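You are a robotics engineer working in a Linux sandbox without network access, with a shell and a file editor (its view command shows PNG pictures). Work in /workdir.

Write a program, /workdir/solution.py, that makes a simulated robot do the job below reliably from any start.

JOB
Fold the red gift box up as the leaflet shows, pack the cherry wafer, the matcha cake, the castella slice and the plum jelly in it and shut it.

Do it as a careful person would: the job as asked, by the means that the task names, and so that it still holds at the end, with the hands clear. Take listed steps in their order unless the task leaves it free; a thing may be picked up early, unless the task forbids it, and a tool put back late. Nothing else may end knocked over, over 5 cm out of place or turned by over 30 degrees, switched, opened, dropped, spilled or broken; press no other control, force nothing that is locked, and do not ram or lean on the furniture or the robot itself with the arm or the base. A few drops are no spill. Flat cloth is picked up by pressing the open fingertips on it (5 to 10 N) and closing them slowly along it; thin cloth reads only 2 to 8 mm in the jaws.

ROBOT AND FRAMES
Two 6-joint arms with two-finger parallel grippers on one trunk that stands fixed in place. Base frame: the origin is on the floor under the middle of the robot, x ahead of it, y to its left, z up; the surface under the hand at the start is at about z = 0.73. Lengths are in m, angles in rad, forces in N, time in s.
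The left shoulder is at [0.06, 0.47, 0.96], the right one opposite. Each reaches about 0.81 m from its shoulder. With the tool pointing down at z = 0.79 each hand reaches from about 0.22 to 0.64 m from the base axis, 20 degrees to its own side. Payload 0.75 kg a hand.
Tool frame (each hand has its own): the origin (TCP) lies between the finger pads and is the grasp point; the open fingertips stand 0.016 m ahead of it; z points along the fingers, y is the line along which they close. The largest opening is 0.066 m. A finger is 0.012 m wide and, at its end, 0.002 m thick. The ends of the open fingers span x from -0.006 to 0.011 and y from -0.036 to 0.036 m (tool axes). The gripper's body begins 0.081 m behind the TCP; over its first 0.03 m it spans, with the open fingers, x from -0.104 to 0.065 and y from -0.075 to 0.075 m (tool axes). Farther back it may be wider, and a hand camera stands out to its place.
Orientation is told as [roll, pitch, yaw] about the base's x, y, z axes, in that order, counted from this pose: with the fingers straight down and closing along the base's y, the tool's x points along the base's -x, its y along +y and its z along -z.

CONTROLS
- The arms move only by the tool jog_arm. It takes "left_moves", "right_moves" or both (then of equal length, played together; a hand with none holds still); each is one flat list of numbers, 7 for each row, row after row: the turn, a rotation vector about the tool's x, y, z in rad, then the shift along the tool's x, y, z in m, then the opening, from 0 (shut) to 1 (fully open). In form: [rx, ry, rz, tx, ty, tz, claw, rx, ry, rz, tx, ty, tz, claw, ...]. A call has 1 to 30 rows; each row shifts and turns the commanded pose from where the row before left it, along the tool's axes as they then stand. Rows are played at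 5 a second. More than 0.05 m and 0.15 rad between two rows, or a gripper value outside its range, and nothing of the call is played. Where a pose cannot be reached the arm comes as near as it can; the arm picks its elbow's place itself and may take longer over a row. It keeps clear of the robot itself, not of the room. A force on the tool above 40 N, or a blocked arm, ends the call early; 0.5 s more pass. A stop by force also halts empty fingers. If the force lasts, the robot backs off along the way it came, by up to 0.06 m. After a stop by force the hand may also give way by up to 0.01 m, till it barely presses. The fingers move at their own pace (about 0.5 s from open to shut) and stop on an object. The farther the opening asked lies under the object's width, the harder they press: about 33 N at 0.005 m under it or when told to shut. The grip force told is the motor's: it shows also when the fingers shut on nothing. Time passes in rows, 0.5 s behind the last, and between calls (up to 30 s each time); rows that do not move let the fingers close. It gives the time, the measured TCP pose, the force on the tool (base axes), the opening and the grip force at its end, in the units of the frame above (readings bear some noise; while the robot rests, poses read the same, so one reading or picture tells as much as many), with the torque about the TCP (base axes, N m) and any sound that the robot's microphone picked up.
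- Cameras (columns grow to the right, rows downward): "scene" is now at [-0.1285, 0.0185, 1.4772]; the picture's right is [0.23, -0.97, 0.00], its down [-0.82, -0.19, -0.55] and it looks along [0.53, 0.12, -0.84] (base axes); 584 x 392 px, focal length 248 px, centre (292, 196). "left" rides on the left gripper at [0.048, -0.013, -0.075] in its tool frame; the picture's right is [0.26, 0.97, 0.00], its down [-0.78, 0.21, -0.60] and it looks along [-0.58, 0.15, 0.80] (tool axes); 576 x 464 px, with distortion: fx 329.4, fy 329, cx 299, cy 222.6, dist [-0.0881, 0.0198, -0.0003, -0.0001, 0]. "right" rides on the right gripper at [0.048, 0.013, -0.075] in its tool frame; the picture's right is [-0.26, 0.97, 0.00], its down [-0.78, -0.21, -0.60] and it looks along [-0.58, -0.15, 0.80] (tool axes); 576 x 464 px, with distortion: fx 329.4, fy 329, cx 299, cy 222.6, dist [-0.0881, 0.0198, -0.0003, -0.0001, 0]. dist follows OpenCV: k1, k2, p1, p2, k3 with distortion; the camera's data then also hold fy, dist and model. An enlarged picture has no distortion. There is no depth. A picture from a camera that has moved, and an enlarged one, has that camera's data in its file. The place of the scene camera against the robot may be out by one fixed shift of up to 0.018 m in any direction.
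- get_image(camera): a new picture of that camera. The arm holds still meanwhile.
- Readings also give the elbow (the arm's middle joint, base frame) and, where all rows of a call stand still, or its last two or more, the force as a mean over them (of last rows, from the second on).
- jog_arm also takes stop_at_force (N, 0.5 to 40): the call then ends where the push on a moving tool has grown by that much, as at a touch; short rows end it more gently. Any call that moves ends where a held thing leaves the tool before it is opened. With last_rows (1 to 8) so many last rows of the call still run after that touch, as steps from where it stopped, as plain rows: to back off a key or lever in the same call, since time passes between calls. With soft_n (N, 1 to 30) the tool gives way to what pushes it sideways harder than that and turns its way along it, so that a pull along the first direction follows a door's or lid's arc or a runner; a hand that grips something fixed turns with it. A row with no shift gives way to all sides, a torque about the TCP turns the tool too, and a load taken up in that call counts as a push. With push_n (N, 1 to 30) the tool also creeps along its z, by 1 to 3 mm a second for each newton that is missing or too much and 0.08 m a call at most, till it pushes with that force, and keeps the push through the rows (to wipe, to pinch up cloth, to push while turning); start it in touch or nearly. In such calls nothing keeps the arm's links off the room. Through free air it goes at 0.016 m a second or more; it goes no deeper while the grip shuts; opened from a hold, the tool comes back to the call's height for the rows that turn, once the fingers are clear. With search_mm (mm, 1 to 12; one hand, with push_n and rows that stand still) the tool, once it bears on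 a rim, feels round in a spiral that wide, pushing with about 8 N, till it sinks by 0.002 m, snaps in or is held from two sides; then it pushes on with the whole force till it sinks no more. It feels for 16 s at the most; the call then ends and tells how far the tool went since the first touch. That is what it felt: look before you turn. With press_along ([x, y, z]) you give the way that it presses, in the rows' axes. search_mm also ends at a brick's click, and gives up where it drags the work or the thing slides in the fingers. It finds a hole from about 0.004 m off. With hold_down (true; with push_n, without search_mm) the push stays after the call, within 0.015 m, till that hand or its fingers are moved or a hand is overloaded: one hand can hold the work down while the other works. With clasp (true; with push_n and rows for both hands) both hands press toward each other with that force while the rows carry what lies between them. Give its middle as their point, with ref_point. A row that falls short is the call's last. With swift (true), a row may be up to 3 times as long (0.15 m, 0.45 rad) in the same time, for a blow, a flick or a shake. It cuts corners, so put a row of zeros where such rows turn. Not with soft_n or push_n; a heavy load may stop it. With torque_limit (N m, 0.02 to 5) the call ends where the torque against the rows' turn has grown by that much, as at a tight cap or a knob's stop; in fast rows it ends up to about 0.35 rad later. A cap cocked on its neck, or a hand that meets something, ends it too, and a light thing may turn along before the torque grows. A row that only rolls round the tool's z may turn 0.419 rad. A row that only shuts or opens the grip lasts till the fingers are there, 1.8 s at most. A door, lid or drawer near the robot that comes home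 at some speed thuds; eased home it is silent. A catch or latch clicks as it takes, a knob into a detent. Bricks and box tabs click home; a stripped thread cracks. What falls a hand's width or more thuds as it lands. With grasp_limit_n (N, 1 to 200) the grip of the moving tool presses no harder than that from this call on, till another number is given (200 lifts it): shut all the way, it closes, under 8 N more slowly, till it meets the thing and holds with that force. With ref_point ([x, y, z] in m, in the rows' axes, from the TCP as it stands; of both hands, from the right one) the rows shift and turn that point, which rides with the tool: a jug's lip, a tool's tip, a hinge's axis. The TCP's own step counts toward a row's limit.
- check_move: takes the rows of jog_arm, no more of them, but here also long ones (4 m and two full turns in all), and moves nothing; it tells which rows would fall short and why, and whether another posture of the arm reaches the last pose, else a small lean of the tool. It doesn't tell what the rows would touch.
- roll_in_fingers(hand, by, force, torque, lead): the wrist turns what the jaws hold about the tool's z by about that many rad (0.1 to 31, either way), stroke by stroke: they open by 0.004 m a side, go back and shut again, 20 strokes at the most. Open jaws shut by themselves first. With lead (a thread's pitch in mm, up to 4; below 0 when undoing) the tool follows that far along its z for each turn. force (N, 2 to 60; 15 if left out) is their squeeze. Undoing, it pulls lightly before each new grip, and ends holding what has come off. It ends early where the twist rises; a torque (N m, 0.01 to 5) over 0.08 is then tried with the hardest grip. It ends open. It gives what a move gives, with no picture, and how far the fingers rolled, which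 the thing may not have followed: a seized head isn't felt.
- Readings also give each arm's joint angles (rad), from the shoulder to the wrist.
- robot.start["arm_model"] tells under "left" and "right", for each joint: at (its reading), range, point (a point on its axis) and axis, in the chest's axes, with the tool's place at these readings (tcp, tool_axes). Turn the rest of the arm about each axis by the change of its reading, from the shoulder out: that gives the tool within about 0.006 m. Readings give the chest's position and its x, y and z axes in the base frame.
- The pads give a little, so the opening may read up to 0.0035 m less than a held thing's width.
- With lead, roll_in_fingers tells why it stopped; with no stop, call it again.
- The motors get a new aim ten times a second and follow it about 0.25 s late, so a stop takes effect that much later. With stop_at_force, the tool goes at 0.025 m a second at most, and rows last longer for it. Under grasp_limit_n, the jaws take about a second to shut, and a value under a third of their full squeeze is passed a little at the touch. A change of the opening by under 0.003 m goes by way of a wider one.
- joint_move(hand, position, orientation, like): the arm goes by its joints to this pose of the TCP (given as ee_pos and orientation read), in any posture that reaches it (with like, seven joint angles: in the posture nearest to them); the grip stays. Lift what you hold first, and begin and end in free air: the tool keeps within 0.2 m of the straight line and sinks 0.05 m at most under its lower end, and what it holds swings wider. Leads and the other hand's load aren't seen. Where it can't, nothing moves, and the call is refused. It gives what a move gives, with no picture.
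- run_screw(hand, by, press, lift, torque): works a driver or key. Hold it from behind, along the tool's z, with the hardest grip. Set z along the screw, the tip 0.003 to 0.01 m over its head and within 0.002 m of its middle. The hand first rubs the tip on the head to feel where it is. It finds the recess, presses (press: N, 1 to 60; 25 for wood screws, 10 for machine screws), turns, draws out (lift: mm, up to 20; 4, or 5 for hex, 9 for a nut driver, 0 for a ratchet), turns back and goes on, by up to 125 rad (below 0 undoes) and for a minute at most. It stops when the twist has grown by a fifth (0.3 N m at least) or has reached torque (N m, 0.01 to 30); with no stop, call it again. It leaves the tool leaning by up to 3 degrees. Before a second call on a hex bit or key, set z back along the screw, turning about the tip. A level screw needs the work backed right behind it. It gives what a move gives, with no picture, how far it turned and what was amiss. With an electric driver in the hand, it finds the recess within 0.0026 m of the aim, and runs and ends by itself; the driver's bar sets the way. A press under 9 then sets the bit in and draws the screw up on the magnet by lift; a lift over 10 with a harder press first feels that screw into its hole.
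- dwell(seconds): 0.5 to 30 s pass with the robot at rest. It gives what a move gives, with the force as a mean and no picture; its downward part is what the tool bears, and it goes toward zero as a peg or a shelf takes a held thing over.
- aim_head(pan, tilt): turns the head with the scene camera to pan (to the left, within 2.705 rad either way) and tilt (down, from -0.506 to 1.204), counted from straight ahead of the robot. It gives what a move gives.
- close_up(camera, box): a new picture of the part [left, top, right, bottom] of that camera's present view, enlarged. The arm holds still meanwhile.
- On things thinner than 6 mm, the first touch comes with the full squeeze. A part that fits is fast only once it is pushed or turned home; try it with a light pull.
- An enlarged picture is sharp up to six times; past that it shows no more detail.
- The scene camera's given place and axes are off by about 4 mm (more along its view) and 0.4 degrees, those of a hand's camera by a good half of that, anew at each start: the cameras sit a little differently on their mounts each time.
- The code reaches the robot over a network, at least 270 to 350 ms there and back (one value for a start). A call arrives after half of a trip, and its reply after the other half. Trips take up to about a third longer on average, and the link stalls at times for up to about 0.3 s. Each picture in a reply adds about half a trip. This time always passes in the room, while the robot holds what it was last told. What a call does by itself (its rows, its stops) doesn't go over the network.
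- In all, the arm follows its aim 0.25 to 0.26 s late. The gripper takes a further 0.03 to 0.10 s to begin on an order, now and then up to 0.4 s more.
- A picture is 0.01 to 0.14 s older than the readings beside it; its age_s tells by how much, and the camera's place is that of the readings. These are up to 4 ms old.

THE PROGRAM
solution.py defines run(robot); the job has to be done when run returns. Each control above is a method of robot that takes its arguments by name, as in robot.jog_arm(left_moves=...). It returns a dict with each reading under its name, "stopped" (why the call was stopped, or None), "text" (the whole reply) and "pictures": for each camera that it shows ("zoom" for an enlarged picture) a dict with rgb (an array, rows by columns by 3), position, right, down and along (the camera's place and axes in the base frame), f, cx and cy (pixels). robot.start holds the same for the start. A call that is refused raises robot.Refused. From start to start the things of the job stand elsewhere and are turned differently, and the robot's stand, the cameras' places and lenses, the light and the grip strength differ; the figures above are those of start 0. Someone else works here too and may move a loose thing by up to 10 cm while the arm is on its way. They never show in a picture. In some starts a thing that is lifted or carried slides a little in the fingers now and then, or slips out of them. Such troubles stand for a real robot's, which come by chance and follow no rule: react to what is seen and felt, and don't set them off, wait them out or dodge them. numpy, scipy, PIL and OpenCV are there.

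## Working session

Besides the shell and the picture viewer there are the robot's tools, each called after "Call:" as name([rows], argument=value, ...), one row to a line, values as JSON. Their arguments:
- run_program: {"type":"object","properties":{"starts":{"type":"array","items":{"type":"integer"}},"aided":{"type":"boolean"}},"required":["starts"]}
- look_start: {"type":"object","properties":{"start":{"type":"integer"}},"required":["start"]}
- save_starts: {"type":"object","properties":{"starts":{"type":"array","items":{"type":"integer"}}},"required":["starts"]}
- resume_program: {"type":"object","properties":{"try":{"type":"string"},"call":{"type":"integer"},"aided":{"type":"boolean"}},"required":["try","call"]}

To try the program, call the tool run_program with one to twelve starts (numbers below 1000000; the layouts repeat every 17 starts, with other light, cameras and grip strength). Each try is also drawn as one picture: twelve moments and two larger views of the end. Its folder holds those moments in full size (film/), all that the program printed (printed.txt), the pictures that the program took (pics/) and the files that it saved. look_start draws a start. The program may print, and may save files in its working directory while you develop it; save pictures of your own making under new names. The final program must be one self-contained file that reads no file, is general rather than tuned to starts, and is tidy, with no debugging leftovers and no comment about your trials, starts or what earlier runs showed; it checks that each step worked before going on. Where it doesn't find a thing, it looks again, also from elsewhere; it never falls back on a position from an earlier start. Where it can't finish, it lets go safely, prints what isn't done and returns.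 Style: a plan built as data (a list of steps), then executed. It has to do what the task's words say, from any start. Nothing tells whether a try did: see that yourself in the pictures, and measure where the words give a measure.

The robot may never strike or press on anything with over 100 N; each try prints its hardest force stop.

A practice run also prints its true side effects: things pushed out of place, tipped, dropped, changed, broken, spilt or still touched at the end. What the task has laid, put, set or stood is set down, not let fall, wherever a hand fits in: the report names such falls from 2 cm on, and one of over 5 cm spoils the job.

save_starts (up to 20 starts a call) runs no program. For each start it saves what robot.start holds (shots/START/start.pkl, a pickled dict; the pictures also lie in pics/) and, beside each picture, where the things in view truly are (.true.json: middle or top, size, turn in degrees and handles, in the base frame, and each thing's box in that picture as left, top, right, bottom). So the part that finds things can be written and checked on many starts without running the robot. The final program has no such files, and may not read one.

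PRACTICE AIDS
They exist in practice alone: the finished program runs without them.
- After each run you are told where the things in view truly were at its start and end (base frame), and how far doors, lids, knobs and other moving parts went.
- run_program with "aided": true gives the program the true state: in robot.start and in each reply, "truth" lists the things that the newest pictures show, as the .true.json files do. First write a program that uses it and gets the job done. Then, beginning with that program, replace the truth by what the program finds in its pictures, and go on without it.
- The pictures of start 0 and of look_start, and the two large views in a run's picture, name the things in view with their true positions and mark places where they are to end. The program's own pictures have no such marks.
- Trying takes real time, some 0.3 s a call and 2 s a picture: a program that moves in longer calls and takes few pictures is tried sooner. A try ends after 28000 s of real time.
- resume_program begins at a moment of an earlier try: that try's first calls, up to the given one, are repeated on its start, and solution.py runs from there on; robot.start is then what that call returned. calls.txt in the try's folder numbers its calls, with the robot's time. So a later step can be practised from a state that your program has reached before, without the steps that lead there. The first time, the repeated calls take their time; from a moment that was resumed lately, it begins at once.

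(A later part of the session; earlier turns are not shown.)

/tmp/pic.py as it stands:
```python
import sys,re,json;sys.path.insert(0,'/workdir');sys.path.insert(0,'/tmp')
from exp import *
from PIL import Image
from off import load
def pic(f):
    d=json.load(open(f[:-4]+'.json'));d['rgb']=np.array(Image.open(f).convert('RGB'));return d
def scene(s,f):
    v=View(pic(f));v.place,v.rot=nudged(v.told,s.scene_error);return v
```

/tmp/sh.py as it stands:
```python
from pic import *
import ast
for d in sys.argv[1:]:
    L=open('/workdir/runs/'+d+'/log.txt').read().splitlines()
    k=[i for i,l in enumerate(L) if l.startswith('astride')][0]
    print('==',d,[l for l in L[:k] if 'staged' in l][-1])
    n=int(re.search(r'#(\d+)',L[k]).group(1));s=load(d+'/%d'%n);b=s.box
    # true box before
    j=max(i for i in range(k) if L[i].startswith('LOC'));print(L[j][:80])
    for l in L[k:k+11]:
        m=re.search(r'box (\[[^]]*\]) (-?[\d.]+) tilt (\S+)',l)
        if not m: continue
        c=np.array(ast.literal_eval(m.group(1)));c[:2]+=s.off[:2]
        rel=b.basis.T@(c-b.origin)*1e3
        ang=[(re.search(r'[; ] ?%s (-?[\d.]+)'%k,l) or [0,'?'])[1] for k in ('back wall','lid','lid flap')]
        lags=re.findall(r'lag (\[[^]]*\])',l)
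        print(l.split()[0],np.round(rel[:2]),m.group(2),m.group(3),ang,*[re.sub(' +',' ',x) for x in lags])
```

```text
truly, at the start (base frame, m): red gift box middle [0.496, 0.012, 0.731], turned -10.0 degrees; cherry wafer middle [0.578, 0.45, 0.743], turned 77.0 degrees; red gift box inside top [0.496, 0.014, 0.733], turned -10.0 degrees; matcha cake middle [0.46, -0.378, 0.743], turned 28.0 degrees; castella slice middle [0.481, 0.478, 0.743], turned 72.0 degrees; plum jelly middle [0.407, -0.293, 0.743], turned 37.0 degrees; red gift box left back ear middle [0.4, 0.136, 0.731], turned to 0.0 degrees (shut 90.0, open 0.0); red gift box left lid wing middle [0.428, 0.237, 0.731], turned to 0.0 degrees (shut 90.0, open 0.0); red gift box back wall middle [0.514, 0.116, 0.731], turned to -0.0 degrees (shut 90.0, open 0.0); red gift box lid middle [0.531, 0.215, 0.731], turned to 0.0 degrees (shut 90.0, open 0.0); red gift box left side middle [0.382, 0.032, 0.731], turned to 0.0 degrees (shut 90.0, open 0.0); red gift box lid flap middle [0.548, 0.31, 0.731], turned to 0.0 degrees (shut 90.0, open 0.0); red gift box left front ear middle [0.363, -0.074, 0.731], turned to -0.0 degrees (shut 90.0, open 0.0); red gift box right lid wing middle [0.636, 0.2, 0.731], turned to 0.0 degrees (shut 90.0, open 0.0); red gift box right back ear middle [0.628, 0.096, 0.731], turned to 0.0 degrees (shut 90.0, open 0.0); red gift box wall top middle [0.473, -0.119, 0.731], turned to -0.0 degrees (shut 90.0, open 0.0)
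truly, at the end (base frame, m): red gift box middle [0.38, 0.089, 0.731], turned 1.0 degrees; cherry wafer middle [0.34, 0.126, 0.742], turned 93.0 degrees; matcha cake middle [0.344, 0.061, 0.742], turned 3.0 degrees; castella slice middle [0.413, 0.125, 0.742], turned -179.0 degrees; brown sweets tray middle [0.434, -0.336, 0.737], turned 32.0 degrees; black sweets tray middle [0.529, 0.464, 0.737], turned 74.0 degrees; red gift box back wall middle [0.378, 0.172, 0.756], turned to 87.6 degrees (shut 90.0, open 0.0); red gift box right back ear middle [0.443, 0.169, 0.756], turned to 89.4 degrees (shut 90.0, open 0.0); red gift box lid middle [0.38, 0.096, 0.776], turned to 94.9 degrees (shut 90.0, open 0.0); red gift box left lid wing middle [0.295, 0.092, 0.758], turned to 96.1 degrees (shut 90.0, open 0.0); red gift box left side middle [0.289, 0.087, 0.756], turned to 90.5 degrees (shut 90.0, open 0.0); red gift box right lid wing middle [0.464, 0.096, 0.758], turned to 97.5 degrees (shut 90.0, open 0.0); red gift box right side middle [0.472, 0.091, 0.756], turned to 89.7 degrees (shut 90.0, open 0.0)
truly, parts that move: red gift box left back ear turns from 90 (shut) to 0 (open) degrees: 0 at the start, -70.1 to 157.5 on the way, 89.5 at the end; red gift box left lid wing turns from 90 (shut) to 0 (open) degrees: 0 at the start, 0 to 164.7 on the way, 96.1 at the end; red gift box back wall turns from 90 (shut) to 0 (open) degrees: -0 at the start, -1.7 to 90.7 on the way, 87.6 at the end; red gift box lid turns from 90 (shut) to 0 (open) degrees: 0 at the start, -1.5 to 94.9 on the way, 94.9 at the end; red gift box left side turns from 90 (shut) to 0 (open) degrees: 0 at the start, -0.4 to 158.2 on the way, 90.5 at the end; red gift box lid flap turns from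 90 (shut) to 0 (open) degrees: 0 at the start, 0 to 108.3 on the way, 84.8 at the end; red gift box left front ear turns from 90 (shut) to 0 (open) degrees: -0 at the start, -70.1 to 147.3 on the way, 89.6 at the end; red gift box right lid wing turns from 90 (shut) to 0 (open) degrees: 0 at the start, 0 to 164.2 on the way, 97.5 at the end

start 107: the program ran to its end; ended at 1592 s after 613 calls; force stops 0; side effects: none; picture: runs/085_start107/film.png
truly, at the start (base frame, m): red gift box middle [0.482, 0.017, 0.731], turned 0.0 degrees; cherry wafer middle [0.461, 0.462, 0.743], turned -107.0 degrees; red gift box inside top [0.482, 0.018, 0.733], turned 0.0 degrees; matcha cake middle [0.464, -0.337, 0.743], turned 151.0 degrees; castella slice middle [0.555, 0.428, 0.743], turned -112.0 degrees; plum jelly middle [0.422, -0.428, 0.743], turned 160.0 degrees; red gift box left front ear middle [0.366, -0.091, 0.731], turned to -0.0 degrees (shut 90.0, open 0.0); red gift box left side middle [0.366, 0.017, 0.731], turned to 0.0 degrees (shut 90.0, open 0.0); red gift box front wall middle [0.482, -0.089, 0.731], turned to -0.0 degrees (shut 90.0, open 0.0); red gift box wall top middle [0.482, -0.116, 0.731], turned to -0.0 degrees (shut 90.0, open 0.0); red gift box left back ear middle [0.366, 0.122, 0.731], turned to 0.0 degrees (shut 90.0, open 0.0); red gift box inner wall middle [0.482, -0.143, 0.731], turned to -0.0 degrees (shut 90.0, open 0.0); red gift box left lid wing middle [0.376, 0.226, 0.731], turned to 0.0 degrees (shut 90.0, open 0.0); red gift box back wall middle [0.482, 0.123, 0.731], turned to -0.0 degrees (shut 90.0, open 0.0); red gift box lid middle [0.482, 0.223, 0.731], turned to 0.0 degrees (shut 90.0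, open 0.0); red gift box right front ear middle [0.597, -0.091, 0.731], turned to -0.0 degrees (shut 90.0, open 0.0)
truly, at the end (base frame, m): red gift box middle [0.341, 0.057, 0.731], turned -6.0 degrees; cherry wafer middle [0.306, 0.096, 0.742], turned -94.0 degrees; matcha cake middle [0.302, 0.032, 0.742], turned 174.0 degrees; castella slice middle [0.378, 0.088, 0.742], turned 173.0 degrees; brown sweets tray middle [0.443, -0.382, 0.737], turned 155.0 degrees; black sweets tray middle [0.508, 0.445, 0.737], turned -110.0 degrees; red gift box left back ear middle [0.286, 0.142, 0.756], turned to 89.4 degrees (shut 90.0, open 0.0); red gift box back wall middle [0.351, 0.139, 0.756], turned to 87.6 degrees (shut 90.0, open 0.0); red gift box right back ear middle [0.414, 0.127, 0.755], turned to 89.5 degrees (shut 90.0, open 0.0); red gift box lid middle [0.342, 0.064, 0.776], turned to 94.9 degrees (shut 90.0, open 0.0); red gift box left lid wing middle [0.258, 0.071, 0.758], turned to 97.7 degrees (shut 90.0, open 0.0); red gift box left side middle [0.25, 0.067, 0.756], turned to 89.7 degrees (shut 90.0, open 0.0); folded orange t-shirt middle [0.47, -0.411, 0.559], turned -89.0 degrees
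truly, parts that move: red gift box left front ear turns from 90 (shut) to 0 (open) degrees: -0 at the start, -51.5 to 145.4 on the way, 89.6 at the end; red gift box left side turns from 90 (shut) to 0 (open) degrees: 0 at the start, -0.2 to 152.6 on the way, 89.7 at the end; red gift box front wall turns from 90 (shut) to 0 (open) degrees: -0 at the start, -1 to 90.6 on the way, 89.4 at the end; red gift box wall top turns from 90 (shut) to 0 (open) degrees: -0 at the start, -0.3 to 98.5 on the way, 93 at the end; red gift box left back ear turns from 90 (shut) to 0 (open) degrees: 0 at the start, -51.5 to 157.7 on the way, 89.4 at the end; red gift box inner wall turns from 90 (shut) to 0 (open) degrees: -0 at the start, -0 to 109.1 on the way, 86.2 at the end; red gift box left lid wing turns from 90 (shut) to 0 (open) degrees: 0 at the start, 0 to 165.1 on the way, 97.7 at the end; red gift box back wall turns from 90 (shut) to 0 (open) degrees: -0 at the start, -6.7 to 90.7 on the way, 87.6 at the end

start 108: the program ran to its end; ended at 1837 s after 679 calls; force stops 0; side effects: none; picture: runs/085_start108/film.png
truly, at the start (base frame, m): red gift box middle [0.454, -0.016, 0.731], turned 5.0 degrees; cherry wafer middle [0.376, 0.439, 0.743], turned -66.0 degrees; red gift box inside top [0.454, -0.014, 0.733], turned 5.0 degrees; matcha cake middle [0.369, -0.412, 0.743], turned 13.0 degrees; castella slice middle [0.469, 0.476, 0.743], turned -71.0 degrees; plum jelly middle [0.341, -0.316, 0.743], turned 22.0 degrees; red gift box left front ear middle [0.349, -0.134, 0.731], turned to -0.0 degrees (shut 90.0, open 0.0); red gift box wall top middle [0.466, -0.148, 0.731], turned to -0.0 degrees (shut 90.0, open 0.0); red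 gift box inner wall middle [0.469, -0.175, 0.731], turned to 0.0 degrees (shut 90.0, open 0.0); red gift box front wall middle [0.464, -0.121, 0.731], turned to -0.0 degrees (shut 90.0, open 0.0); red gift box left side middle [0.339, -0.027, 0.731], turned to 0.0 degrees (shut 90.0, open 0.0); red gift box left lid wing middle [0.329, 0.183, 0.731], turned to 0.0 degrees (shut 90.0, open 0.0); red gift box left back ear middle [0.329, 0.078, 0.731], turned to 0.0 degrees (shut 90.0, open 0.0); brown sweets tray middle [0.355, -0.364, 0.737], turned 17.0 degrees; red gift box lid middle [0.434, 0.19, 0.731], turned to 0.0 degrees (shut 90.0, open 0.0); red gift box right front ear middle [0.579, -0.112, 0.731], turned to -0.0 degrees (shut 90.0, open 0.0)
truly, at the end (base frame, m): red gift box middle [0.368, -0.027, 0.731], turned -15.0 degrees; cherry wafer middle [0.339, 0.014, 0.742], turned -106.0 degrees; matcha cake middle [0.324, -0.047, 0.742], turned -16.0 degrees; castella slice middle [0.411, -0.004, 0.742], turned -15.0 degrees; brown sweets tray middle [0.355, -0.364, 0.737], turned 17.0 degrees; black sweets tray middle [0.423, 0.458, 0.737], turned -69.0 degrees; red gift box wall top middle [0.348, -0.103, 0.779], turned to 93.9 degrees (shut 90.0, open 0.0); red gift box front wall middle [0.347, -0.106, 0.756], turned to 89.4 degrees (shut 90.0, open 0.0); red gift box inner wall middle [0.349, -0.099, 0.755], turned to 85.2 degrees (shut 90.0, open 0.0); red gift box lid flap middle [0.35, -0.095, 0.753], turned to 84.8 degrees (shut 90.0, open 0.0); red gift box back wall middle [0.39, 0.053, 0.756], turned to 87.6 degrees (shut 90.0, open 0.0)
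truly, parts that move: red gift box left front ear turns from 90 (shut) to 0 (open) degrees: -0 at the start, -48.5 to 144.9 on the way, 89.6 at the end; red gift box wall top turns from 90 (shut) to 0 (open) degrees: -0 at the start, -0.1 to 98.3 on the way, 93.9 at the end; red gift box inner wall turns from 90 (shut) to 0 (open) degrees: 0 at the start, 0 to 109.2 on the way, 85.2 at the end; red gift box front wall turns from 90 (shut) to 0 (open) degrees: -0 at the start, -0.6 to 90.5 on the way, 89.4 at the end; red gift box left side turns from 90 (shut) to 0 (open) degrees: 0 at the start, -0.2 to 153.5 on the way, 89.7 at the end; red gift box left lid wing turns from 90 (shut) to 0 (open) degrees: 0 at the start, 0 to 166.3 on the way, 98.9 at the end; red gift box left back ear turns from 90 (shut) to 0 (open) degrees: 0 at the start, -49 to 158.5 on the way, 89.4 at the end; red gift box lid turns from 90 (shut) to 0 (open) degrees: 0 at the start, -1.8 to 94.9 on the way, 94.9 at the end

start 109: the program ran to its end; ended at 1954 s after 763 calls; force stops 0; side effects: none; picture: runs/085_start109/film.png
truly, at the start (base frame, m): red gift box middle [0.454, 0.147, 0.731], turned -176.0 degrees; cherry wafer middle [0.346, 0.446, 0.743], turned -55.0 degrees; red gift box inside top [0.454, 0.145, 0.733], turned -176.0 degrees; matcha cake middle [0.466, -0.293, 0.743], turned 177.0 degrees; castella slice middle [0.431, 0.498, 0.743], turned -60.0 degrees; plum jelly middle [0.468, -0.393, 0.743], turned -174.0 degrees; red gift box right lid wing middle [0.363, -0.069, 0.731], turned to 0.0 degrees (shut 90.0, open 0.0); red gift box right front ear middle [0.331, 0.246, 0.731], turned to -0.0 degrees (shut 90.0, open 0.0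); red gift box right back ear middle [0.346, 0.034, 0.731], turned to 0.0 degrees (shut 90.0, open 0.0); red gift box right side middle [0.338, 0.139, 0.731], turned to 0.0 degrees (shut 90.0, open 0.0); red gift box front wall middle [0.447, 0.253, 0.731], turned to -0.0 degrees (shut 90.0, open 0.0); red gift box wall top middle [0.445, 0.28, 0.731], turned to -0.0 degrees (shut 90.0, open 0.0); red gift box lid middle [0.468, -0.059, 0.731], turned to 0.0 degrees (shut 90.0, open 0.0); red gift box inner wall middle [0.443, 0.307, 0.731], turned to -0.0 degrees (shut 90.0, open 0.0); red gift box back wall middle [0.461, 0.042, 0.731], turned to -0.0 degrees (shut 90.0, open 0.0); red gift box lid flap middle [0.475, -0.154, 0.731], turned to 0.0 degrees (shut 90.0, open 0.0)
truly, at the end (base frame, m): red gift box middle [0.365, 0.051, 0.731], turned 172.0 degrees; cherry wafer middle [0.333, 0.094, 0.742], turned -8.0 degrees; red gift box inside top [0.364, 0.049, 0.733], turned 172.0 degrees; matcha cake middle [0.321, 0.025, 0.742], turned 173.0 degrees; castella slice middle [0.401, 0.079, 0.742], turned -7.0 degrees; black sweets tray middle [0.389, 0.472, 0.737], turned -58.0 degrees; brown sweets tray middle [0.467, -0.343, 0.737], turned -179.0 degrees; red gift box wall top middle [0.375, 0.129, 0.78], turned to 89.1 degrees (shut 90.0, open 0.0); red gift box front wall middle [0.375, 0.132, 0.756], turned to 89.4 degrees (shut 90.0, open 0.0); red gift box inner wall middle [0.374, 0.125, 0.756], turned to 90.0 degrees (shut 90.0, open 0.0); red gift box lid flap middle [0.374, 0.12, 0.757], turned to 86.1 degrees (shut 90.0, open 0.0); red gift box right side middle [0.274, 0.063, 0.756], turned to 89.7 degrees (shut 90.0, open 0.0); red gift box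 right lid wing middle [0.278, 0.058, 0.76], turned to 92.3 degrees (shut 90.0, open 0.0); red gift box lid middle [0.364, 0.044, 0.778], turned to 93.6 degrees (shut 90.0, open 0.0)
truly, parts that move: red gift box right lid wing turns from 90 (shut) to 0 (open) degrees: 0 at the start, 0 to 164.7 on the way, 92.3 at the end; red gift box right front ear turns from 90 (shut) to 0 (open) degrees: -0 at the start, -47.9 to 146.4 on the way, 89.6 at the end; red gift box right back ear turns from 90 (shut) to 0 (open) degrees: 0 at the start, -47.8 to 157.4 on the way, 89.7 at the end; red gift box right side turns from 90 (shut) to 0 (open) degrees: 0 at the start, -0.1 to 151.7 on the way, 89.7 at the end; red gift box front wall turns from 90 (shut) to 0 (open) degrees: -0 at the start, -0.1 to 90.5 on the way, 89.4 at the end; red gift box wall top turns from 90 (shut) to 0 (open) degrees: -0 at the start, -0.3 to 97.6 on the way, 89.1 at the end; red gift box lid turns from 90 (shut) to 0 (open) degrees: 0 at the start, -1.9 to 94.9 on the way, 93.6 at the end; red gift box inner wall turns from 90 (shut) to 0 (open) degrees: -0 at the start, -0 to 108.9 on the way, 90 at the end

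start 110: the program ran to its end; ended at 1902 s after 736 calls; force stops 0; side effects: none; picture: runs/085_start110/film.png
truly, at the start (base frame, m): red gift box middle [0.443, 0.129, 0.731], turned 177.0 degrees; cherry wafer middle [0.333, 0.535, 0.743], turned -61.0 degrees; red gift box inside top [0.443, 0.128, 0.733], turned 177.0 degrees; matcha cake middle [0.47, -0.29, 0.743], turned 77.0 degrees; castella slice middle [0.423, 0.578, 0.743], turned -66.0 degrees; plum jelly middle [0.371, -0.274, 0.743], turned 86.0 degrees; red gift box right lid wing middle [0.328, -0.075, 0.731], turned to 0.0 degrees (shut 90.0, open 0.0); red gift box lid middle [0.433, -0.077, 0.731], turned to 0.0 degrees (shut 90.0, open 0.0); red gift box right back ear middle [0.323, 0.029, 0.731], turned to 0.0 degrees (shut 90.0, open 0.0); red gift box back wall middle [0.438, 0.024, 0.731], turned to -0.0 degrees (shut 90.0, open 0.0); red gift box lid flap middle [0.429, -0.173, 0.731], turned to 0.0 degrees (shut 90.0, open 0.0); red gift box left lid wing middle [0.539, -0.085, 0.731], turned to 0.0 degrees (shut 90.0, open 0.0); red gift box right side middle [0.327, 0.135, 0.731], turned to 0.0 degrees (shut 90.0, open 0.0); red gift box inner wall middle [0.45, 0.289, 0.731], turned to -0.0 degrees (shut 90.0, open 0.0); red gift box left back ear middle [0.553, 0.019, 0.731], turned to 0.0 degrees (shut 90.0, open 0.0); brown sweets tray middle [0.42, -0.282, 0.737], turned 81.0 degrees
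truly, at the end (base frame, m): red gift box middle [0.372, 0.088, 0.731], turned -150.0 degrees; cherry wafer middle [0.325, 0.101, 0.742], turned 30.0 degrees; red gift box inside top [0.373, 0.086, 0.733], turned -150.0 degrees; matcha cake middle [0.358, 0.04, 0.742], turned 31.0 degrees; castella slice middle [0.392, 0.129, 0.742], turned 29.0 degrees; black sweets tray middle [0.378, 0.557, 0.737], turned -64.0 degrees; brown sweets tray middle [0.42, -0.282, 0.737], turned 81.0 degrees; red gift box wall top middle [0.333, 0.156, 0.78], turned to 90.0 degrees (shut 90.0, open 0.0); red gift box front wall middle [0.332, 0.159, 0.756], turned to 89.4 degrees (shut 90.0, open 0.0); red gift box inner wall middle [0.335, 0.153, 0.756], turned to 89.3 degrees (shut 90.0, open 0.0); red gift box lid flap middle [0.337, 0.149, 0.754], turned to 84.8 degrees (shut 90.0, open 0.0); red gift box left side middle [0.452, 0.133, 0.756], turned to 89.6 degrees (shut 90.0, open 0.0); red gift box lid middle [0.376, 0.082, 0.776], turned to 94.7 degrees (shut 90.0, open 0.0); red gift box right lid wing middle [0.301, 0.042, 0.758], turned to 96.7 degrees (shut 90.0, open 0.0); red gift box right side middle [0.293, 0.042, 0.756], turned to 89.6 degrees (shut 90.0, open 0.0)
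truly, parts that move: red gift box right lid wing turns from 90 (shut) to 0 (open) degrees: 0 at the start, 0 to 165.1 on the way, 96.7 at the end; red gift box lid turns from 90 (shut) to 0 (open) degrees: 0 at the start, -1.7 to 94.7 on the way, 94.7 at the end; red gift box right back ear turns from 90 (shut) to 0 (open) degrees: 0 at the start, -61.6 to 158.7 on the way, 89.4 at the end; red gift box back wall turns from 90 (shut) to 0 (open) degrees: -0 at the start, -0.1 to 90.7 on the way, 87.5 at the end; red gift box lid flap turns from 90 (shut) to 0 (open) degrees: 0 at the start, 0 to 108.4 on the way, 84.8 at the end; red gift box left lid wing turns from 90 (shut) to 0 (open) degrees: 0 at the start, 0 to 159.8 on the way, 95.1 at the end; red gift box right side turns from 90 (shut) to 0 (open) degrees: 0 at the start, -0.1 to 155.6 on the way, 89.6 at the end; red gift box inner wall turns from 90 (shut) to 0 (open) degrees: -0 at the start, -0 to 109.7 on the way, 89.3 at the end

start 111: the program ran to its end; ended at 1570 s after 591 calls; force stops 0; side effects: none; picture: runs/085_start111/film.png
truly, at the start (base frame, m): red gift box middle [0.469, -0.018, 0.731], turned -158.0 degrees; cherry wafer middle [0.405, 0.279, 0.743], turned -22.0 degrees; red gift box inside top [0.47, -0.019, 0.733], turned -158.0 degrees; matcha cake middle [0.345, -0.562, 0.743], turned -15.0 degrees; castella slice middle [0.447, 0.37, 0.743], turned -27.0 degrees; plum jelly middle [0.364, -0.464, 0.743], turned -6.0 degrees; red gift box right lid wing middle [0.448, -0.251, 0.731], turned to 0.0 degrees (shut 90.0, open 0.0); red gift box right back ear middle [0.4, -0.158, 0.731], turned to 0.0 degrees (shut 90.0, open 0.0); red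 gift box right front ear middle [0.322, 0.04, 0.731], turned to -0.0 degrees (shut 90.0, open 0.0); red gift box wall top middle [0.42, 0.106, 0.731], turned to -0.0 degrees (shut 90.0, open 0.0); red gift box inner wall middle [0.41, 0.131, 0.731], turned to -0.0 degrees (shut 90.0, open 0.0); red gift box front wall middle [0.43, 0.081, 0.731], turned to -0.0 degrees (shut 90.0, open 0.0); red gift box lid middle [0.545, -0.21, 0.731], turned to 0.0 degrees (shut 90.0, open 0.0); red gift box right side middle [0.361, -0.06, 0.731], turned to 0.0 degrees (shut 90.0, open 0.0); red gift box lid flap middle [0.58, -0.299, 0.731], turned to 0.0 degrees (shut 90.0, open 0.0); red gift box back wall middle [0.508, -0.116, 0.731], turned to -0.0 degrees (shut 90.0, open 0.0)
truly, at the end (base frame, m): red gift box middle [0.435, -0.005, 0.731], turned -169.0 degrees; cherry wafer middle [0.396, 0.023, 0.742], turned 12.0 degrees; matcha cake middle [0.407, -0.046, 0.742], turned 12.0 degrees; castella slice middle [0.466, 0.027, 0.742], turned 10.0 degrees; brown sweets tray middle [0.354, -0.513, 0.737], turned -11.0 degrees; black sweets tray middle [0.426, 0.324, 0.737], turned -25.0 degrees; red gift box wall top middle [0.419, 0.072, 0.779], turned to 91.0 degrees (shut 90.0, open 0.0); red gift box front wall middle [0.419, 0.075, 0.756], turned to 89.4 degrees (shut 90.0, open 0.0); red gift box back wall middle [0.451, -0.086, 0.756], turned to 87.6 degrees (shut 90.0, open 0.0); red gift box inner wall middle [0.42, 0.068, 0.756], turned to 88.1 degrees (shut 90.0, open 0.0); red gift box lid flap middle [0.421, 0.064, 0.753], turned to 84.8 degrees (shut 90.0, open 0.0)
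truly, parts that move: red gift box right lid wing turns from 90 (shut) to 0 (open) degrees: 0 at the start, 0 to 166 on the way, 97.1 at the end; red gift box right back ear turns from 90 (shut) to 0 (open) degrees: 0 at the start, -60.7 to 157.7 on the way, 89.4 at the end; red gift box right front ear turns from 90 (shut) to 0 (open) degrees: -0 at the start, -60.7 to 146.2 on the way, 89.6 at the end; red gift box wall top turns from 90 (shut) to 0 (open) degrees: -0 at the start, -0.1 to 98.2 on the way, 91 at the end; red gift box inner wall turns from 90 (shut) to 0 (open) degrees: -0 at the start, -0 to 103.7 on the way, 88.1 at the end; red gift box front wall turns from 90 (shut) to 0 (open) degrees: -0 at the start, -0.6 to 90.5 on the way, 89.4 at the end; red gift box lid turns from 90 (shut) to 0 (open) degrees: 0 at the start, -1.6 to 94.9 on the way, 94.9 at the end; red gift box right side turns from 90 (shut) to 0 (open) degrees: 0 at the start, -0.2 to 155.3 on the way, 89.7 at the end

start 112: the program ran to its end; ended at 1678 s after 616 calls; force stops 0; side effects: none; picture: runs/085_start112/film.png
truly, at the start (base frame, m): red gift box middle [0.446, -0.025, 0.731], turned -3.0 degrees; cherry wafer middle [0.512, 0.417, 0.743], turned 68.0 degrees; red gift box inside top [0.446, -0.024, 0.733], turned -3.0 degrees; matcha cake middle [0.345, -0.326, 0.743], turned -107.0 degrees; castella slice middle [0.422, 0.459, 0.743], turned 63.0 degrees; plum jelly middle [0.443, -0.348, 0.743], turned -98.0 degrees; red gift box left front ear middle [0.324, -0.126, 0.731], turned to -0.0 degrees (shut 90.0, open 0.0); red gift box front wall middle [0.439, -0.131, 0.731], turned to -0.0 degrees (shut 90.0, open 0.0);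 red gift box wall top middle [0.438, -0.158, 0.731], turned to -0.0 degrees (shut 90.0, open 0.0); red gift box inner wall middle [0.436, -0.185, 0.731], turned to 0.0 degrees (shut 90.0, open 0.0); red gift box left side middle [0.33, -0.018, 0.731], turned to 0.0 degrees (shut 90.0, open 0.0); red gift box left back ear middle [0.337, 0.087, 0.731], turned to 0.0 degrees (shut 90.0, open 0.0); red gift box left lid wing middle [0.353, 0.19, 0.731], turned to 0.0 degrees (shut 90.0, open 0.0); brown sweets tray middle [0.394, -0.337, 0.737], turned -103.0 degrees; red gift box back wall middle [0.452, 0.08, 0.731], turned to -0.0 degrees (shut 90.0, open 0.0); red gift box right front ear middle [0.554, -0.14, 0.731], turned to -0.0 degrees (shut 90.0, open 0.0)
truly, at the end (base frame, m): red gift box middle [0.373, -0.07, 0.731], turned -7.0 degrees; cherry wafer middle [0.339, -0.032, 0.742], turned 82.0 degrees; red gift box inside top [0.373, -0.068, 0.733], turned -7.0 degrees; matcha cake middle [0.335, -0.093, 0.742], turned 173.0 degrees; castella slice middle [0.408, -0.04, 0.742], turned 173.0 degrees; brown sweets tray middle [0.394, -0.337, 0.737], turned -103.0 degrees; black sweets tray middle [0.467, 0.438, 0.737], turned 65.0 degrees; red gift box wall top middle [0.363, -0.148, 0.779], turned to 93.3 degrees (shut 90.0, open 0.0); red gift box front wall middle [0.363, -0.151, 0.756], turned to 89.4 degrees (shut 90.0, open 0.0); red gift box inner wall middle [0.363, -0.144, 0.755], turned to 85.8 degrees (shut 90.0, open 0.0); red gift box lid flap middle [0.364, -0.139, 0.753], turned to 84.7 degrees (shut 90.0, open 0.0); red gift box lid middle [0.373, -0.063, 0.776], turned to 94.9 degrees (shut 90.0, open 0.0); red gift box left side middle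 [0.282, -0.059, 0.756], turned to 89.7 degrees (shut 90.0, open 0.0); red gift box left lid wing middle [0.288, -0.055, 0.758], turned to 95.3 degrees (shut 90.0, open 0.0); red gift box right side middle [0.463, -0.081, 0.756], turned to 90.8 degrees (shut 90.0, open 0.0); red gift box right lid wing middle [0.458, -0.075, 0.758], turned to 95.3 degrees (shut 90.0, open 0.0)
truly, parts that move: red gift box left front ear turns from 90 (shut) to 0 (open) degrees: -0 at the start, -55.7 to 146.3 on the way, 89.6 at the end; red gift box front wall turns from 90 (shut) to 0 (open) degrees: -0 at the start, -1.3 to 90.6 on the way, 89.4 at the end; red gift box wall top turns from 90 (shut) to 0 (open) degrees: -0 at the start, -0.2 to 98.3 on the way, 93.3 at the end; red gift box inner wall turns from 90 (shut) to 0 (open) degrees: 0 at the start, 0 to 103.8 on the way, 85.8 at the end; red gift box left side turns from 90 (shut) to 0 (open) degrees: 0 at the start, -0.1 to 153.8 on the way, 89.7 at the end; red gift box left back ear turns from 90 (shut) to 0 (open) degrees: 0 at the start, -55.6 to 156 on the way, 89.4 at the end; red gift box left lid wing turns from 90 (shut) to 0 (open) degrees: 0 at the start, 0 to 164.5 on the way, 95.3 at the end; red gift box back wall turns from 90 (shut) to 0 (open) degrees: -0 at the start, -1.8 to 90.6 on the way, 87.5 at the end

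start 114: the program ran to its end; ended at 1571 s after 604 calls; force stops 0; side effects: none; picture: runs/085_start114/film.png
truly, at the start (base frame, m): red gift box middle [0.454, -0.01, 0.731], turned 10.0 degrees; cherry wafer middle [0.411, 0.48, 0.743], turned -1.0 degrees; red gift box inside top [0.454, -0.008, 0.733], turned 10.0 degrees; matcha cake middle [0.373, -0.308, 0.743], turned -133.0 degrees; castella slice middle [0.418, 0.579, 0.743], turned -6.0 degrees; plum jelly middle [0.45, -0.372, 0.743], turned -124.0 degrees; red gift box left side middle [0.34, -0.031, 0.731], turned to 0.0 degrees (shut 90.0, open 0.0); red gift box left front ear middle [0.36, -0.137, 0.731], turned to -0.0 degrees (shut 90.0, open 0.0); red gift box left back ear middle [0.321, 0.073, 0.731], turned to 0.0 degrees (shut 90.0, open 0.0); red gift box front wall middle [0.473, -0.114, 0.731], turned to -0.0 degrees (shut 90.0, open 0.0); red gift box wall top middle [0.478, -0.141, 0.731], turned to -0.0 degrees (shut 90.0, open 0.0); red gift box back wall middle [0.435, 0.094, 0.731], turned to -0.0 degrees (shut 90.0, open 0.0); red gift box inner wall middle [0.483, -0.167, 0.731], turned to 0.0 degrees (shut 90.0, open 0.0); red gift box left lid wing middle [0.312, 0.177, 0.731], turned to 0.0 degrees (shut 90.0, open 0.0); red gift box lid middle [0.417, 0.193, 0.731], turned to 0.0 degrees (shut 90.0, open 0.0); red gift box lid flap middle [0.399, 0.287, 0.731], turned to 0.0 degrees (shut 90.0, open 0.0)
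truly, at the end (base frame, m): red gift box middle [0.372, 0.074, 0.731], turned -22.0 degrees; cherry wafer middle [0.349, 0.118, 0.742], turned -22.0 degrees; red gift box inside top [0.373, 0.075, 0.733], turned -22.0 degrees; matcha cake middle [0.326, 0.057, 0.742], turned 158.0 degrees; castella slice middle [0.419, 0.091, 0.742], turned -22.0 degrees; brown sweets tray middle [0.412, -0.34, 0.737], turned -129.0 degrees; black sweets tray middle [0.415, 0.53, 0.737], turned -4.0 degrees; red gift box left back ear middle [0.342, 0.171, 0.756], turned to 89.4 degrees (shut 90.0, open 0.0); red gift box back wall middle [0.403, 0.15, 0.756], turned to 87.6 degrees (shut 90.0, open 0.0); red gift box left lid wing middle [0.295, 0.11, 0.758], turned to 95.4 degrees (shut 90.0, open 0.0); red gift box left side middle [0.287, 0.108, 0.756], turned to 89.7 degrees (shut 90.0, open 0.0); red gift box lid middle [0.375, 0.08, 0.776], turned to 94.9 degrees (shut 90.0, open 0.0); red gift box right back ear middle [0.462, 0.122, 0.755], turned to 89.4 degrees (shut 90.0, open 0.0); folded orange t-shirt middle [0.47, -0.411, 0.559], turned -89.0 degrees
truly, parts that move: red gift box left side turns from 90 (shut) to 0 (open) degrees: 0 at the start, -0.1 to 154.7 on the way, 89.7 at the end; red gift box left front ear turns from 90 (shut) to 0 (open) degrees: -0 at the start, -58.3 to 145.7 on the way, 89.6 at the end; red gift box left back ear turns from 90 (shut) to 0 (open) degrees: 0 at the start, -58.3 to 157.7 on the way, 89.4 at the end; red gift box front wall turns from 90 (shut) to 0 (open) degrees: -0 at the start, -1.9 to 90.6 on the way, 89.4 at the end; red gift box wall top turns from 90 (shut) to 0 (open) degrees: -0 at the start, -0.1 to 97.6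 on the way, 93.3 at the end; red gift box back wall turns from 90 (shut) to 0 (open) degrees: -0 at the start, -0.6 to 90.7 on the way, 87.6 at the end; red gift box inner wall turns from 90 (shut) to 0 (open) degrees: 0 at the start, 0 to 109.1 on the way, 85.9 at the end; red gift box left lid wing turns from 90 (shut) to 0 (open) degrees: 0 at the start, 0 to 164.5 on the way, 95.4 at the end

start 118: the program ran to its end; ended at 1597 s after 616 calls; force stops 0; side effects: none; picture: runs/085_start118/film.png
truly, at the start (base frame, m): red gift box middle [0.454, -0.033, 0.731], turned -2.0 degrees; cherry wafer middle [0.415, 0.379, 0.743], turned 87.0 degrees; red gift box inside top [0.454, -0.031, 0.733], turned -2.0 degrees; matcha cake middle [0.459, -0.363, 0.743], turned -79.0 degrees; castella slice middle [0.315, 0.39, 0.743], turned 82.0 degrees; plum jelly middle [0.555, -0.337, 0.743], turned -70.0 degrees; red gift box left front ear middle [0.336, -0.137, 0.731], turned to -0.0 degrees (shut 90.0, open 0.0); red gift box front wall middle [0.451, -0.139, 0.731], turned to -0.0 degrees (shut 90.0, open 0.0); red gift box wall top middle [0.45, -0.166, 0.731], turned to -0.0 degrees (shut 90.0, open 0.0); red gift box inner wall middle [0.45, -0.193, 0.731], turned to 0.0 degrees (shut 90.0, open 0.0); red gift box left side middle [0.339, -0.029, 0.731], turned to 0.0 degrees (shut 90.0, open 0.0); red gift box left lid wing middle [0.355, 0.18, 0.731], turned to 0.0 degrees (shut 90.0, open 0.0); red gift box right front ear middle [0.567, -0.144, 0.731], turned to -0.0 degrees (shut 90.0, open 0.0); red gift box lid middle [0.46, 0.173, 0.731], turned to 0.0 degrees (shut 90.0, open 0.0); red gift box left back ear middle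 [0.342, 0.076, 0.731], turned to 0.0 degrees (shut 90.0, open 0.0); red gift box lid flap middle [0.463, 0.269, 0.731], turned to 0.0 degrees (shut 90.0, open 0.0)
truly, at the end (base frame, m): red gift box middle [0.398, -0.028, 0.731], turned -17.0 degrees; cherry wafer middle [0.374, 0.017, 0.742], turned 72.0 degrees; matcha cake middle [0.353, -0.051, 0.742], turned -17.0 degrees; castella slice middle [0.442, -0.006, 0.742], turned 163.0 degrees; black sweets tray middle [0.365, 0.385, 0.737], turned 84.0 degrees; brown sweets tray middle [0.507, -0.35, 0.737], turned -75.0 degrees; red gift box wall top middle [0.375, -0.103, 0.78], turned to 90.4 degrees (shut 90.0, open 0.0); red gift box front wall middle [0.374, -0.106, 0.756], turned to 89.4 degrees (shut 90.0, open 0.0); red gift box inner wall middle [0.376, -0.099, 0.756], turned to 88.7 degrees (shut 90.0, open 0.0); red gift box lid flap middle [0.377, -0.095, 0.753], turned to 84.8 degrees (shut 90.0, open 0.0)
truly, parts that move: red gift box left front ear turns from 90 (shut) to 0 (open) degrees: -0 at the start, -60.4 to 146.1 on the way, 89.6 at the end; red gift box front wall turns from 90 (shut) to 0 (open) degrees: -0 at the start, -0.9 to 90.4 on the way, 89.4 at the end; red gift box wall top turns from 90 (shut) to 0 (open) degrees: -0 at the start, -0.3 to 96.8 on the way, 90.4 at the end; red gift box inner wall turns from 90 (shut) to 0 (open) degrees: 0 at the start, 0 to 102.7 on the way, 88.7 at the end; red gift box left side turns from 90 (shut) to 0 (open) degrees: 0 at the start, -0.2 to 155.3 on the way, 89.7 at the end; red gift box left lid wing turns from 90 (shut) to 0 (open) degrees: 0 at the start, 0 to 164.2 on the way, 95.5 at the end; red gift box right front ear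 turns from 90 (shut) to 0 (open) degrees: -0 at the start, -65 to 145.2 on the way, 89.6 at the end; red gift box lid turns from 90 (shut) to 0 (open) degrees: 0 at the start, -1.8 to 94.9 on the way, 94.9 at the end
```

```bash
cd /workdir; cp -r src /tmp/src_085; for d in runs/085_*; do echo "=== $d"; grep -E "^(Could|GAVE|FAULT|The tabs|END)" $d/log.txt | cut -c1-190; done; cd /tmp; python3 sh.py 085_start103 085_start106 085_start107 085_start108 085_start111 085_start112 085_start114 085_start118
```

```text
=== runs/085_start102
Could not yet pack the castella slice: the castella slice is not where it was.
Could not yet shut the lid: the pictures don't show it done.
Could not yet shut the lid: the pictures don't show it done.
END cpu 239 1842 #705  box [0.346, -0.047, 0.731] -18 tilt 0; plum j [0.366, -0.092, 0.742] 72 tilt 0; wall top 93.3; inner wall 85.8; lid flap 84.8; Rside 89.7; Rlid wing 96.2   
=== runs/085_start103
Could not yet loosen the near side: the pictures don't show it done.
END cpu 191 1664 #616  box [0.395, 0.063, 0.731] -24 tilt 0; plum j [0.411, 0.019, 0.742] 158 tilt 0; Lback ear 89.4; back wall 87.5; Llid wing 95; Lside 89.7; Rback ear 89.4   
=== runs/085_start105
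Could not yet loosen the near side: the pictures don't show it done.
END cpu 214 1730 #654  box [0.388, -0.008, 0.731] -17 tilt 0; plum j [0.406, -0.054, 0.742] 161 tilt 0; Lback ear 89.4; wall top 93.6; inner wall 86.1; lid flap 84.1; back wall 87.5   
=== runs/085_start106
Could not yet loosen the near side: the pictures don't show it done.
END cpu 171 1585 #588  box [0.38, 0.089, 0.731] 1 tilt 0; plum j [0.414, 0.056, 0.742] -1 tilt 0; Lback ear 89.5; Rback ear 89.4; lid 94.9; Lside 90.5; Rside 89.7   
=== runs/085_start107
Could not yet loosen the near side: the pictures don't show it done.
END cpu 189 1590 #613  box [0.341, 0.057, 0.731] -6 tilt 0; plum j [0.373, 0.015, 0.742] 174 tilt 0; Lback ear 89.4; Rback ear 89.5; Llid wing 97.7; Lside 89.7   
=== runs/085_start108
Could not yet loosen the near side: the pictures don't show it done.
FAULT row 7 (row 7: the arm would meet the other arm; short by 0.004 m and 0.122 rad)
Could not yet roll the inner wall over: a move ended early (left hand out of reach, approached as far as the arm can).
FAULT stopped in row 6 (left hand): the held thing left the tool; the commanded pose is now the measured one
Could not yet stand the near wing up: the pictures don't show it done.
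END cpu 207 1835 #679  box [0.368, -0.027, 0.731] -15 tilt 0; plum j [0.394, -0.072, 0.742] -17 tilt 0; wall top 93.9; inner wall 85.2; lid flap 84.8; Lback ear 89.4   
=== runs/085_start109
Could not yet loosen the near side: the pictures don't show it done.
Could not yet shut the lid: the flap has caught on the front wall.
Could not yet shut the lid: the flap has caught on the front wall.
Could not yet shut the lid: the flap has caught on the front wall.
END cpu 239 1953 #763  box [0.365, 0.051, 0.731] 172 tilt 0; plum j [0.395, 0.013, 0.742] 172 tilt 0; lid flap 86.1; Rside 89.7   
=== runs/085_start110
Could not yet loosen the near side: the pictures don't show it done.
FAULT stopped in row 6 (left hand): the held thing left the tool; the commanded pose is now the measured one
Could not yet shut the lid: the pictures don't show it done.
Could not yet shut the lid: the pictures don't show it done.
END cpu 227 1901 #736  box [0.372, 0.088, 0.731] -150 tilt 0; plum j [0.424, 0.078, 0.742] 119 tilt 0; inner wall 89.3; lid flap 84.8; Llid wing 95.1; lid 94.7   
=== runs/085_start111
Could not yet loosen the near side: the pictures don't show it done.
END cpu 173 1569 #591  box [0.435, -0.005, 0.731] -169 tilt 0; plum j [0.476, -0.029, 0.742] 13 tilt 0; Rback ear 89.4; wall top 91; back wall 87.6; inner wall 88.1; lid flap 84.8   
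=== runs/085_start112
Could not yet loosen the near side: the pictures don't show it done.
Could not yet loosen the near side: the pictures don't show it done.
END cpu 196 1677 #616  box [0.373, -0.07, 0.731] -7 tilt 0; plum j [0.404, -0.109, 0.742] -99 tilt 0; wall top 93.3; inner wall 85.8; lid flap 84.7; lid 94.9; Lside 89.7; Rside 90.8   
=== runs/085_start114
END cpu 190 1570 #604  box [0.372, 0.074, 0.731] -22 tilt 0; plum j [0.394, 0.024, 0.742] -113 tilt 0; Lback ear 89.4; Lside 89.7; lid 94.9; Rback ear 89.4   
=== runs/085_start118
FAULT stopped in row 28 (right hand): the held thing left the tool; the commanded pose is now the measured one
END cpu 175 1596 #616  box [0.398, -0.028, 0.731] -17 tilt 0; plum j [0.421, -0.076, 0.742] -110 tilt 0; wall top 90.4; inner wall 88.7; lid flap 84.8; Lback ear 89.4   
== 085_start103   staged 0.4 [('l', 1, 20), ('r', -1, 20)]
LOC [394.  83. -24.] mis 0.019 err [-1.1  1.1 -0.1] iw 85+6 *bw 42+2 *lid 0-1 *f
astride [ 1. -3.] -24 0; ['90.7', '64', '?'] [ 0.2 1.5 -2.9]
flap [ 2. -6.] -24 0; ['90.6', '68.5', '49.7'] [-1. -5. -1.7] [ 0.2 -0.7 -0.6]
tuck [ 1. -5.] -24 0; ['87.6', '75.2', '53.9'] [-2.5 -3.3 -5.1] [ 0.1 -1.6 -4.1]
tuck [ 2. -4.] -24 0; ['85.7', '77.6', '66.6'] [-2. -2.5 -5. ] [ 0.5 -0.8 -2.9]
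tuck [ 3. -2.] -24 0; ['85.8', '78.3', '73.8'] [-0.4 0.9 -5.2] [ 2.3 -1.7 -2.4]
tuck [5. 1.] -23 0; ['85.7', '77.6', '88.7'] [ 0.8 3.2 -4.9] [ 4.1 -0.4 -0.2]
tuck [5. 4.] -23 0; ['85.9', '79.8', '90'] [ 1.5 5.8 -2.3] [4.5 2.9 8.6]
tuck [7. 4.] -23 0; ['89.2', '83.9', '93.8'] [ 2.5 4.3 -0.2] [6.9 0.7 1.9]
off [ -0. -18.] -23 0; ['86.8', '86.1', '90.9'] [ -5.6 -16.2 1.1] [1.1 0.8 0.2]
== 085_start106   staged 0.0 [('l', 1, -20), ('r', 1, 0)]
LOC [384.  96.   4.] mis 0.002 err [-0.3  0.9 -0.5] iw 86+5
astride [ 4. -5.] 3 0; ['90.7', '56.2', '?'] [3.3 4.6 0.6]
flap [ 2. -7.] 3 0; ['90.6', '68.6', '60.6'] [ 0. -0.3 2.7] [-0.9 -0.9 -2.8]
tuck [ 3. -5.] 3 0; ['88', '73', '60.4'] [-1.5 0.9 2.3] [-0.7 -1.6 -2.9]
tuck [ 1. -1.] 3 0; ['85.7', '76.2', '65.7'] [-1.1 1. 2. ] [-2.7 1.1 -2.5]
tuck [ 1. -1.] 2 0; ['85.5', '75.9', '82'] [-1. 1.4 2.1] [-3. 1. -1.1]
tuck [ 2. -0.] 2 0; ['85.4', '75.3', '101.5'] [-0.4 1.1 2.4] [-2.3 2.6 0.2]
tuck [2. 1.] 2 0; ['86.2', '80.5', '104.9'] [1.6 2.5 2.8] [-2.6 4.6 0.2]
tuck [1. 1.] 2 0; ['86.7', '85.4', '106.1'] [2.1 1.5 2.3] [-2.8 4.2 0.8]
off [-6. -7.] 1 0; ['86.6', '84.4', '91.4'] [-4. -5.3 2.1] [-0.6 0.5 -1.9]
down [-3. -5.] 1 0; ['87.6', '94.9', '84.7'] [-0.2 4.4 -0. ]
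== 085_start107   staged 0.1 [('l', 1, 0), ('r', 1, -20)]
LOC [341.  61.  -6.] mis 0.003 err [ 0.2  0.5 -0.3] iw 86+5
astride [ 0. -2.] -6 0; ['90.7', '59.1', '?'] [ 1.4 2.8 -1.5]
flap [-0. -5.] -6 0; ['90.6', '68.6', '55.2'] [-1.1 -1.7 0.4] [-1.6 1. 1.4]
tuck [-1. -4.] -6 0; ['87.8', '73.3', '57.2'] [-2.9 -1.7 -0.9] [-1.7 0. 0.4]
tuck [-1. -3.] -6 0; ['85.5', '75.8', '68'] [-2.6 -1.5 -0.9] [-2. 0.9 1.4]
tuck [ 0. -3.] -6 0; ['85.4', '75.5', '88.8'] [-2.5 -1.2 -0.9] [-1.4 1.6 2.3]
tuck [ 1. -2.] -6 0; ['85.3', '75', '108.9'] [-1. -1.1 -0.6] [-0.3 3.3 4.2]
tuck [1. 0.] -6 0; ['86.1', '80.1', '107.9'] [ 0.3 0.9 -0.6] [-0.8 4. 5.3]
tuck [1. 0.] -6 0; ['88.9', '78.2', '110.6'] [ 0.6 -1. 0. ] [-0.3 4.6 4.9]
off [-4. -6.] -6 0; ['90.2', '80.3', '95.9'] [-4.4 -7.1 0.6] [-0.8 0.6 2.1]
down [-3. -5.] -6 0; ['87.6', '94.9', '84.8'] [-3.6 0.2 -1.8]
== 085_start108   staged 0.0 [('l', 1, 0), ('r', 1, -20)]
LOC [381. -20. -15.] mis 0.005 err [ 0.5  0.5 -0.1] iw 85+6
astride [ 0. -1.] -15 0; ['90.7', '57.2', '?'] [2.7 3.2 0.4]
flap [-1. -6.] -15 0; ['90.6', '69.4', '59.1'] [-1.9 -4.7 2.7] [-1.1 0.8 -0.5]
tuck [-1. -5.] -15 0; ['87.7', '74.3', '59.6'] [-3.1 -4.4 2.8] [-0.8 -0.2 -1.8]
tuck [-1. -5.] -15 0; ['85.7', '76.5', '71.2'] [-2.7 -3.2 2.1] [-0.6 0.2 -0.9]
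tuck [ 1. -1.] -15 0; ['85.6', '76.9', '83.7'] [-0.2 0.2 2. ] [1.1 0.8 0.2]
tuck [2. 1.] -15 0; ['85.5', '76.1', '103.7'] [0.3 2.3 1.8] [2.2 3.8 2.3]
tuck [3. 1.] -15 0; ['86.9', '77.3', '107.1'] [2.4 2.4 1.1] [2.7 4.9 3.5]
tuck [-3. -7.] -14 0; ['90.4', '75.2', '121.5'] [-3.8 -8.7 1.6] [2.2 4.1 1.7]
off [ -7. -14.] -15 0; ['90.4', '78.5', '96.5'] [ -7.3 -14.5 2.8] [-0.5 0.6 -1.1]
down [-6. -9.] -15 0; ['87.6', '94.8', '84.9'] [-4.7 -2.6 -1.2]
== 085_start111   staged 0.0 [('r', 1, 0), ('l', 1, -20)]
LOC [442.  17. -10.] mis 0.002 err [0.7 0.5 0.2] 
astride [ 1. -0.] -170 0; ['90.7', '56.3', '?'] [ 4.3 6.3 -0.3]
flap [ 1. -2.] -170 0; ['90.6', '69.6', '59.5'] [ 0.2 -2.2 1.8] [ 1.2 4. -1.3]
tuck [ 1. -1.] -170 0; ['88.5', '73.3', '63.1'] [0.9 0.4 0.8] [ 1.3 3.3 -3.3]
tuck [ 1. -1.] -170 0; ['87.5', '74.7', '73'] [0.8 0.8 0.6] [ 1.6 2.4 -2.5]
tuck [2. 0.] -170 0; ['85.6', '76.2', '86.9'] [1.4 2.4 0.6] [1.6 3. 0.1]
tuck [2. 0.] -170 0; ['85.4', '75.6', '105.3'] [1.7 2.6 0.8] [1.8 4.6 2.5]
tuck [2. 1.] -170 0; ['86.2', '79', '109.4'] [ 3.6 3.5 -1.5] [1.8 7. 3.4]
tuck [-3. -7.] -170 0; ['88.7', '77.2', '123'] [-1.1 -5.5 0.4] [1.5 7.9 3.5]
off [ -7. -13.] -169 0; ['90.4', '78.6', '96.5'] [ -5.9 -13.2 1.2] [ 1.4 2.1 -0.4]
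down [ -6. -12.] -169 0; ['87.6', '94.9', '84.8'] [-3. -0.9 -2.6]
== 085_start112   staged 0.1 [('l', 1, 0), ('r', -1, 0)]
LOC [379. -63.  -6.] mis 0.004 err [-0.5  0.  -0.3] iw 86+5
astride [ 1. -3.] -6 0; ['90.6', '59.4', '50.4'] [ 2.9 1.5 -1.2]
flap [ 0. -5.] -6 0; ['90.6', '68.5', '52'] [-4.1 -5.1 -1.4] [ 0.1 0. -0.2]
tuck [-1. -4.] -6 0; ['89.8', '71.3', '55.7'] [-4.6 -3.2 -3.4] [-0.5 -1.6 -1.3]
tuck [-1. -4.] -6 0; ['88.2', '73', '69.9'] [-4.6 -2.7 -4. ] [-0.4 -1. -1.2]
tuck [-1. -4.] -6 0; ['86.3', '74.9', '82.5'] [-4.7 -1.8 -4.1] [-0.3 -2. -0.2]
tuck [-1. -4.] -6 0; ['85.3', '75.1', '100.3'] [-4. -1.4 -4.5] [-0.3 -0.3 1.8]
tuck [-1. -2.] -6 0; ['86.1', '80.2', '103.8'] [-3.2 0.1 -3.6] [-1.8 1.1 1.8]
tuck [-1. -2.] -6 0; ['86.7', '84.8', '105.9'] [-2.7 -0.6 -3.5] [-1.7 1. 0.8]
off [ -6. -11.] -7 0; ['88.9', '82.6', '94.1'] [-8.2 -9.7 -0.3] [-0.3 0.7 -0.9]
== 085_start114   staged 0.6 [('l', 1, 20), ('r', -1, 20)]
LOC [378.  84. -25.] mis 0.017 err [-0.   1.6 -0.1] iw 86+5 *bw 40-0 *lid 0+2 *f
astride [ 0. -1.] -24 0; ['90.7', '59.7', '?'] [-0.5 1.3 1.7]
flap [ 0. -4.] -23 0; ['90.6', '69', '53.7'] [-1.2 -3.6 2.9] [-0.4 -0.5 -1.2]
tuck [-0. -3.] -23 0; ['88.9', '71.9', '63.4'] [-2.4 -2.3 -0.2] [-0.6 -1.1 -2. ]
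tuck [ 0. -4.] -23 0; ['87.3', '74.3', '74.6'] [-2.3 -2. -0.5] [-0.5 -1.3 -2.8]
tuck [ 1. -3.] -23 0; ['85.6', '76.2', '86.7'] [-0.9 0. -0.7] [ 0.9 -0.7 -1.8]
tuck [ 1. -1.] -23 0; ['85.4', '75.8', '101.7'] [-0.8 1. -1.1] [ 1.6 -0. 0.1]
tuck [ 2. -0.] -23 0; ['86.5', '79.8', '106.5'] [-1. 1.6 -0. ] [2.1 2.1 2.5]
tuck [ 1. -7.] -21 0; ['87', '80.7', '115.5'] [-3.9 -5.8 1. ] [3.2 1.2 1. ]
off [ -1. -15.] -22 0; ['90.2', '77.8', '96.3'] [ -5.7 -14.2 4.8] [ 1.2 0.4 -1.4]
== 085_start118   staged 0.1 [('l', 1, 0), ('r', 1, -20)]
LOC [404. -24. -16.] mis 0.013 err [ 1.5 -0.6 -0.2] bw 41-6 lid 0+8
astride [ 0. -2.] -17 0; ['90.7', '54.2', '52.4'] [ 4.7 8.6 -0.6]
flap [-2. -9.] -16 0; ['89.1', '69.1', '64.8'] [-0.5 -2.1 2.6] [ 0.5 -0.3 -0.6]
tuck [-2. -6.] -16 0; ['86.2', '74.3', '64.6'] [-3.6 -1.9 0.4] [ 0.5 0.2 -1.5]
tuck [-3. -4.] -16 0; ['85.5', '75.8', '71.7'] [-3. -1.4 1.1] [ 0.4 -0. -1.2]
tuck [-2. -2.] -16 0; ['85.4', '75.4', '87.2'] [-2.2 -0.2 0.8] [0.6 1. 0.8]
tuck [-1. -1.] -16 0; ['85.3', '74.9', '102.6'] [-1.8 0.5 1. ] [0.6 2.1 2.8]
tuck [-1. -1.] -16 0; ['86', '78.3', '109.5'] [ 0.2 0.9 -0.4] [0.9 4.8 4.3]
tuck [-4. -4.] -16 0; ['87.3', '79.7', '114.2'] [-3.2 -3.3 0.1] [0.1 4. 3.2]
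off [ -8. -10.] -17 0; ['90.5', '79.1', '96.4'] [ -6.1 -11.5 1.7] [ 0.3 -0.4 0.2]
down [-6. -8.] -17 0; ['87.6', '94.9', '84.8'] [-4.3 -1.4 -1.4]
```

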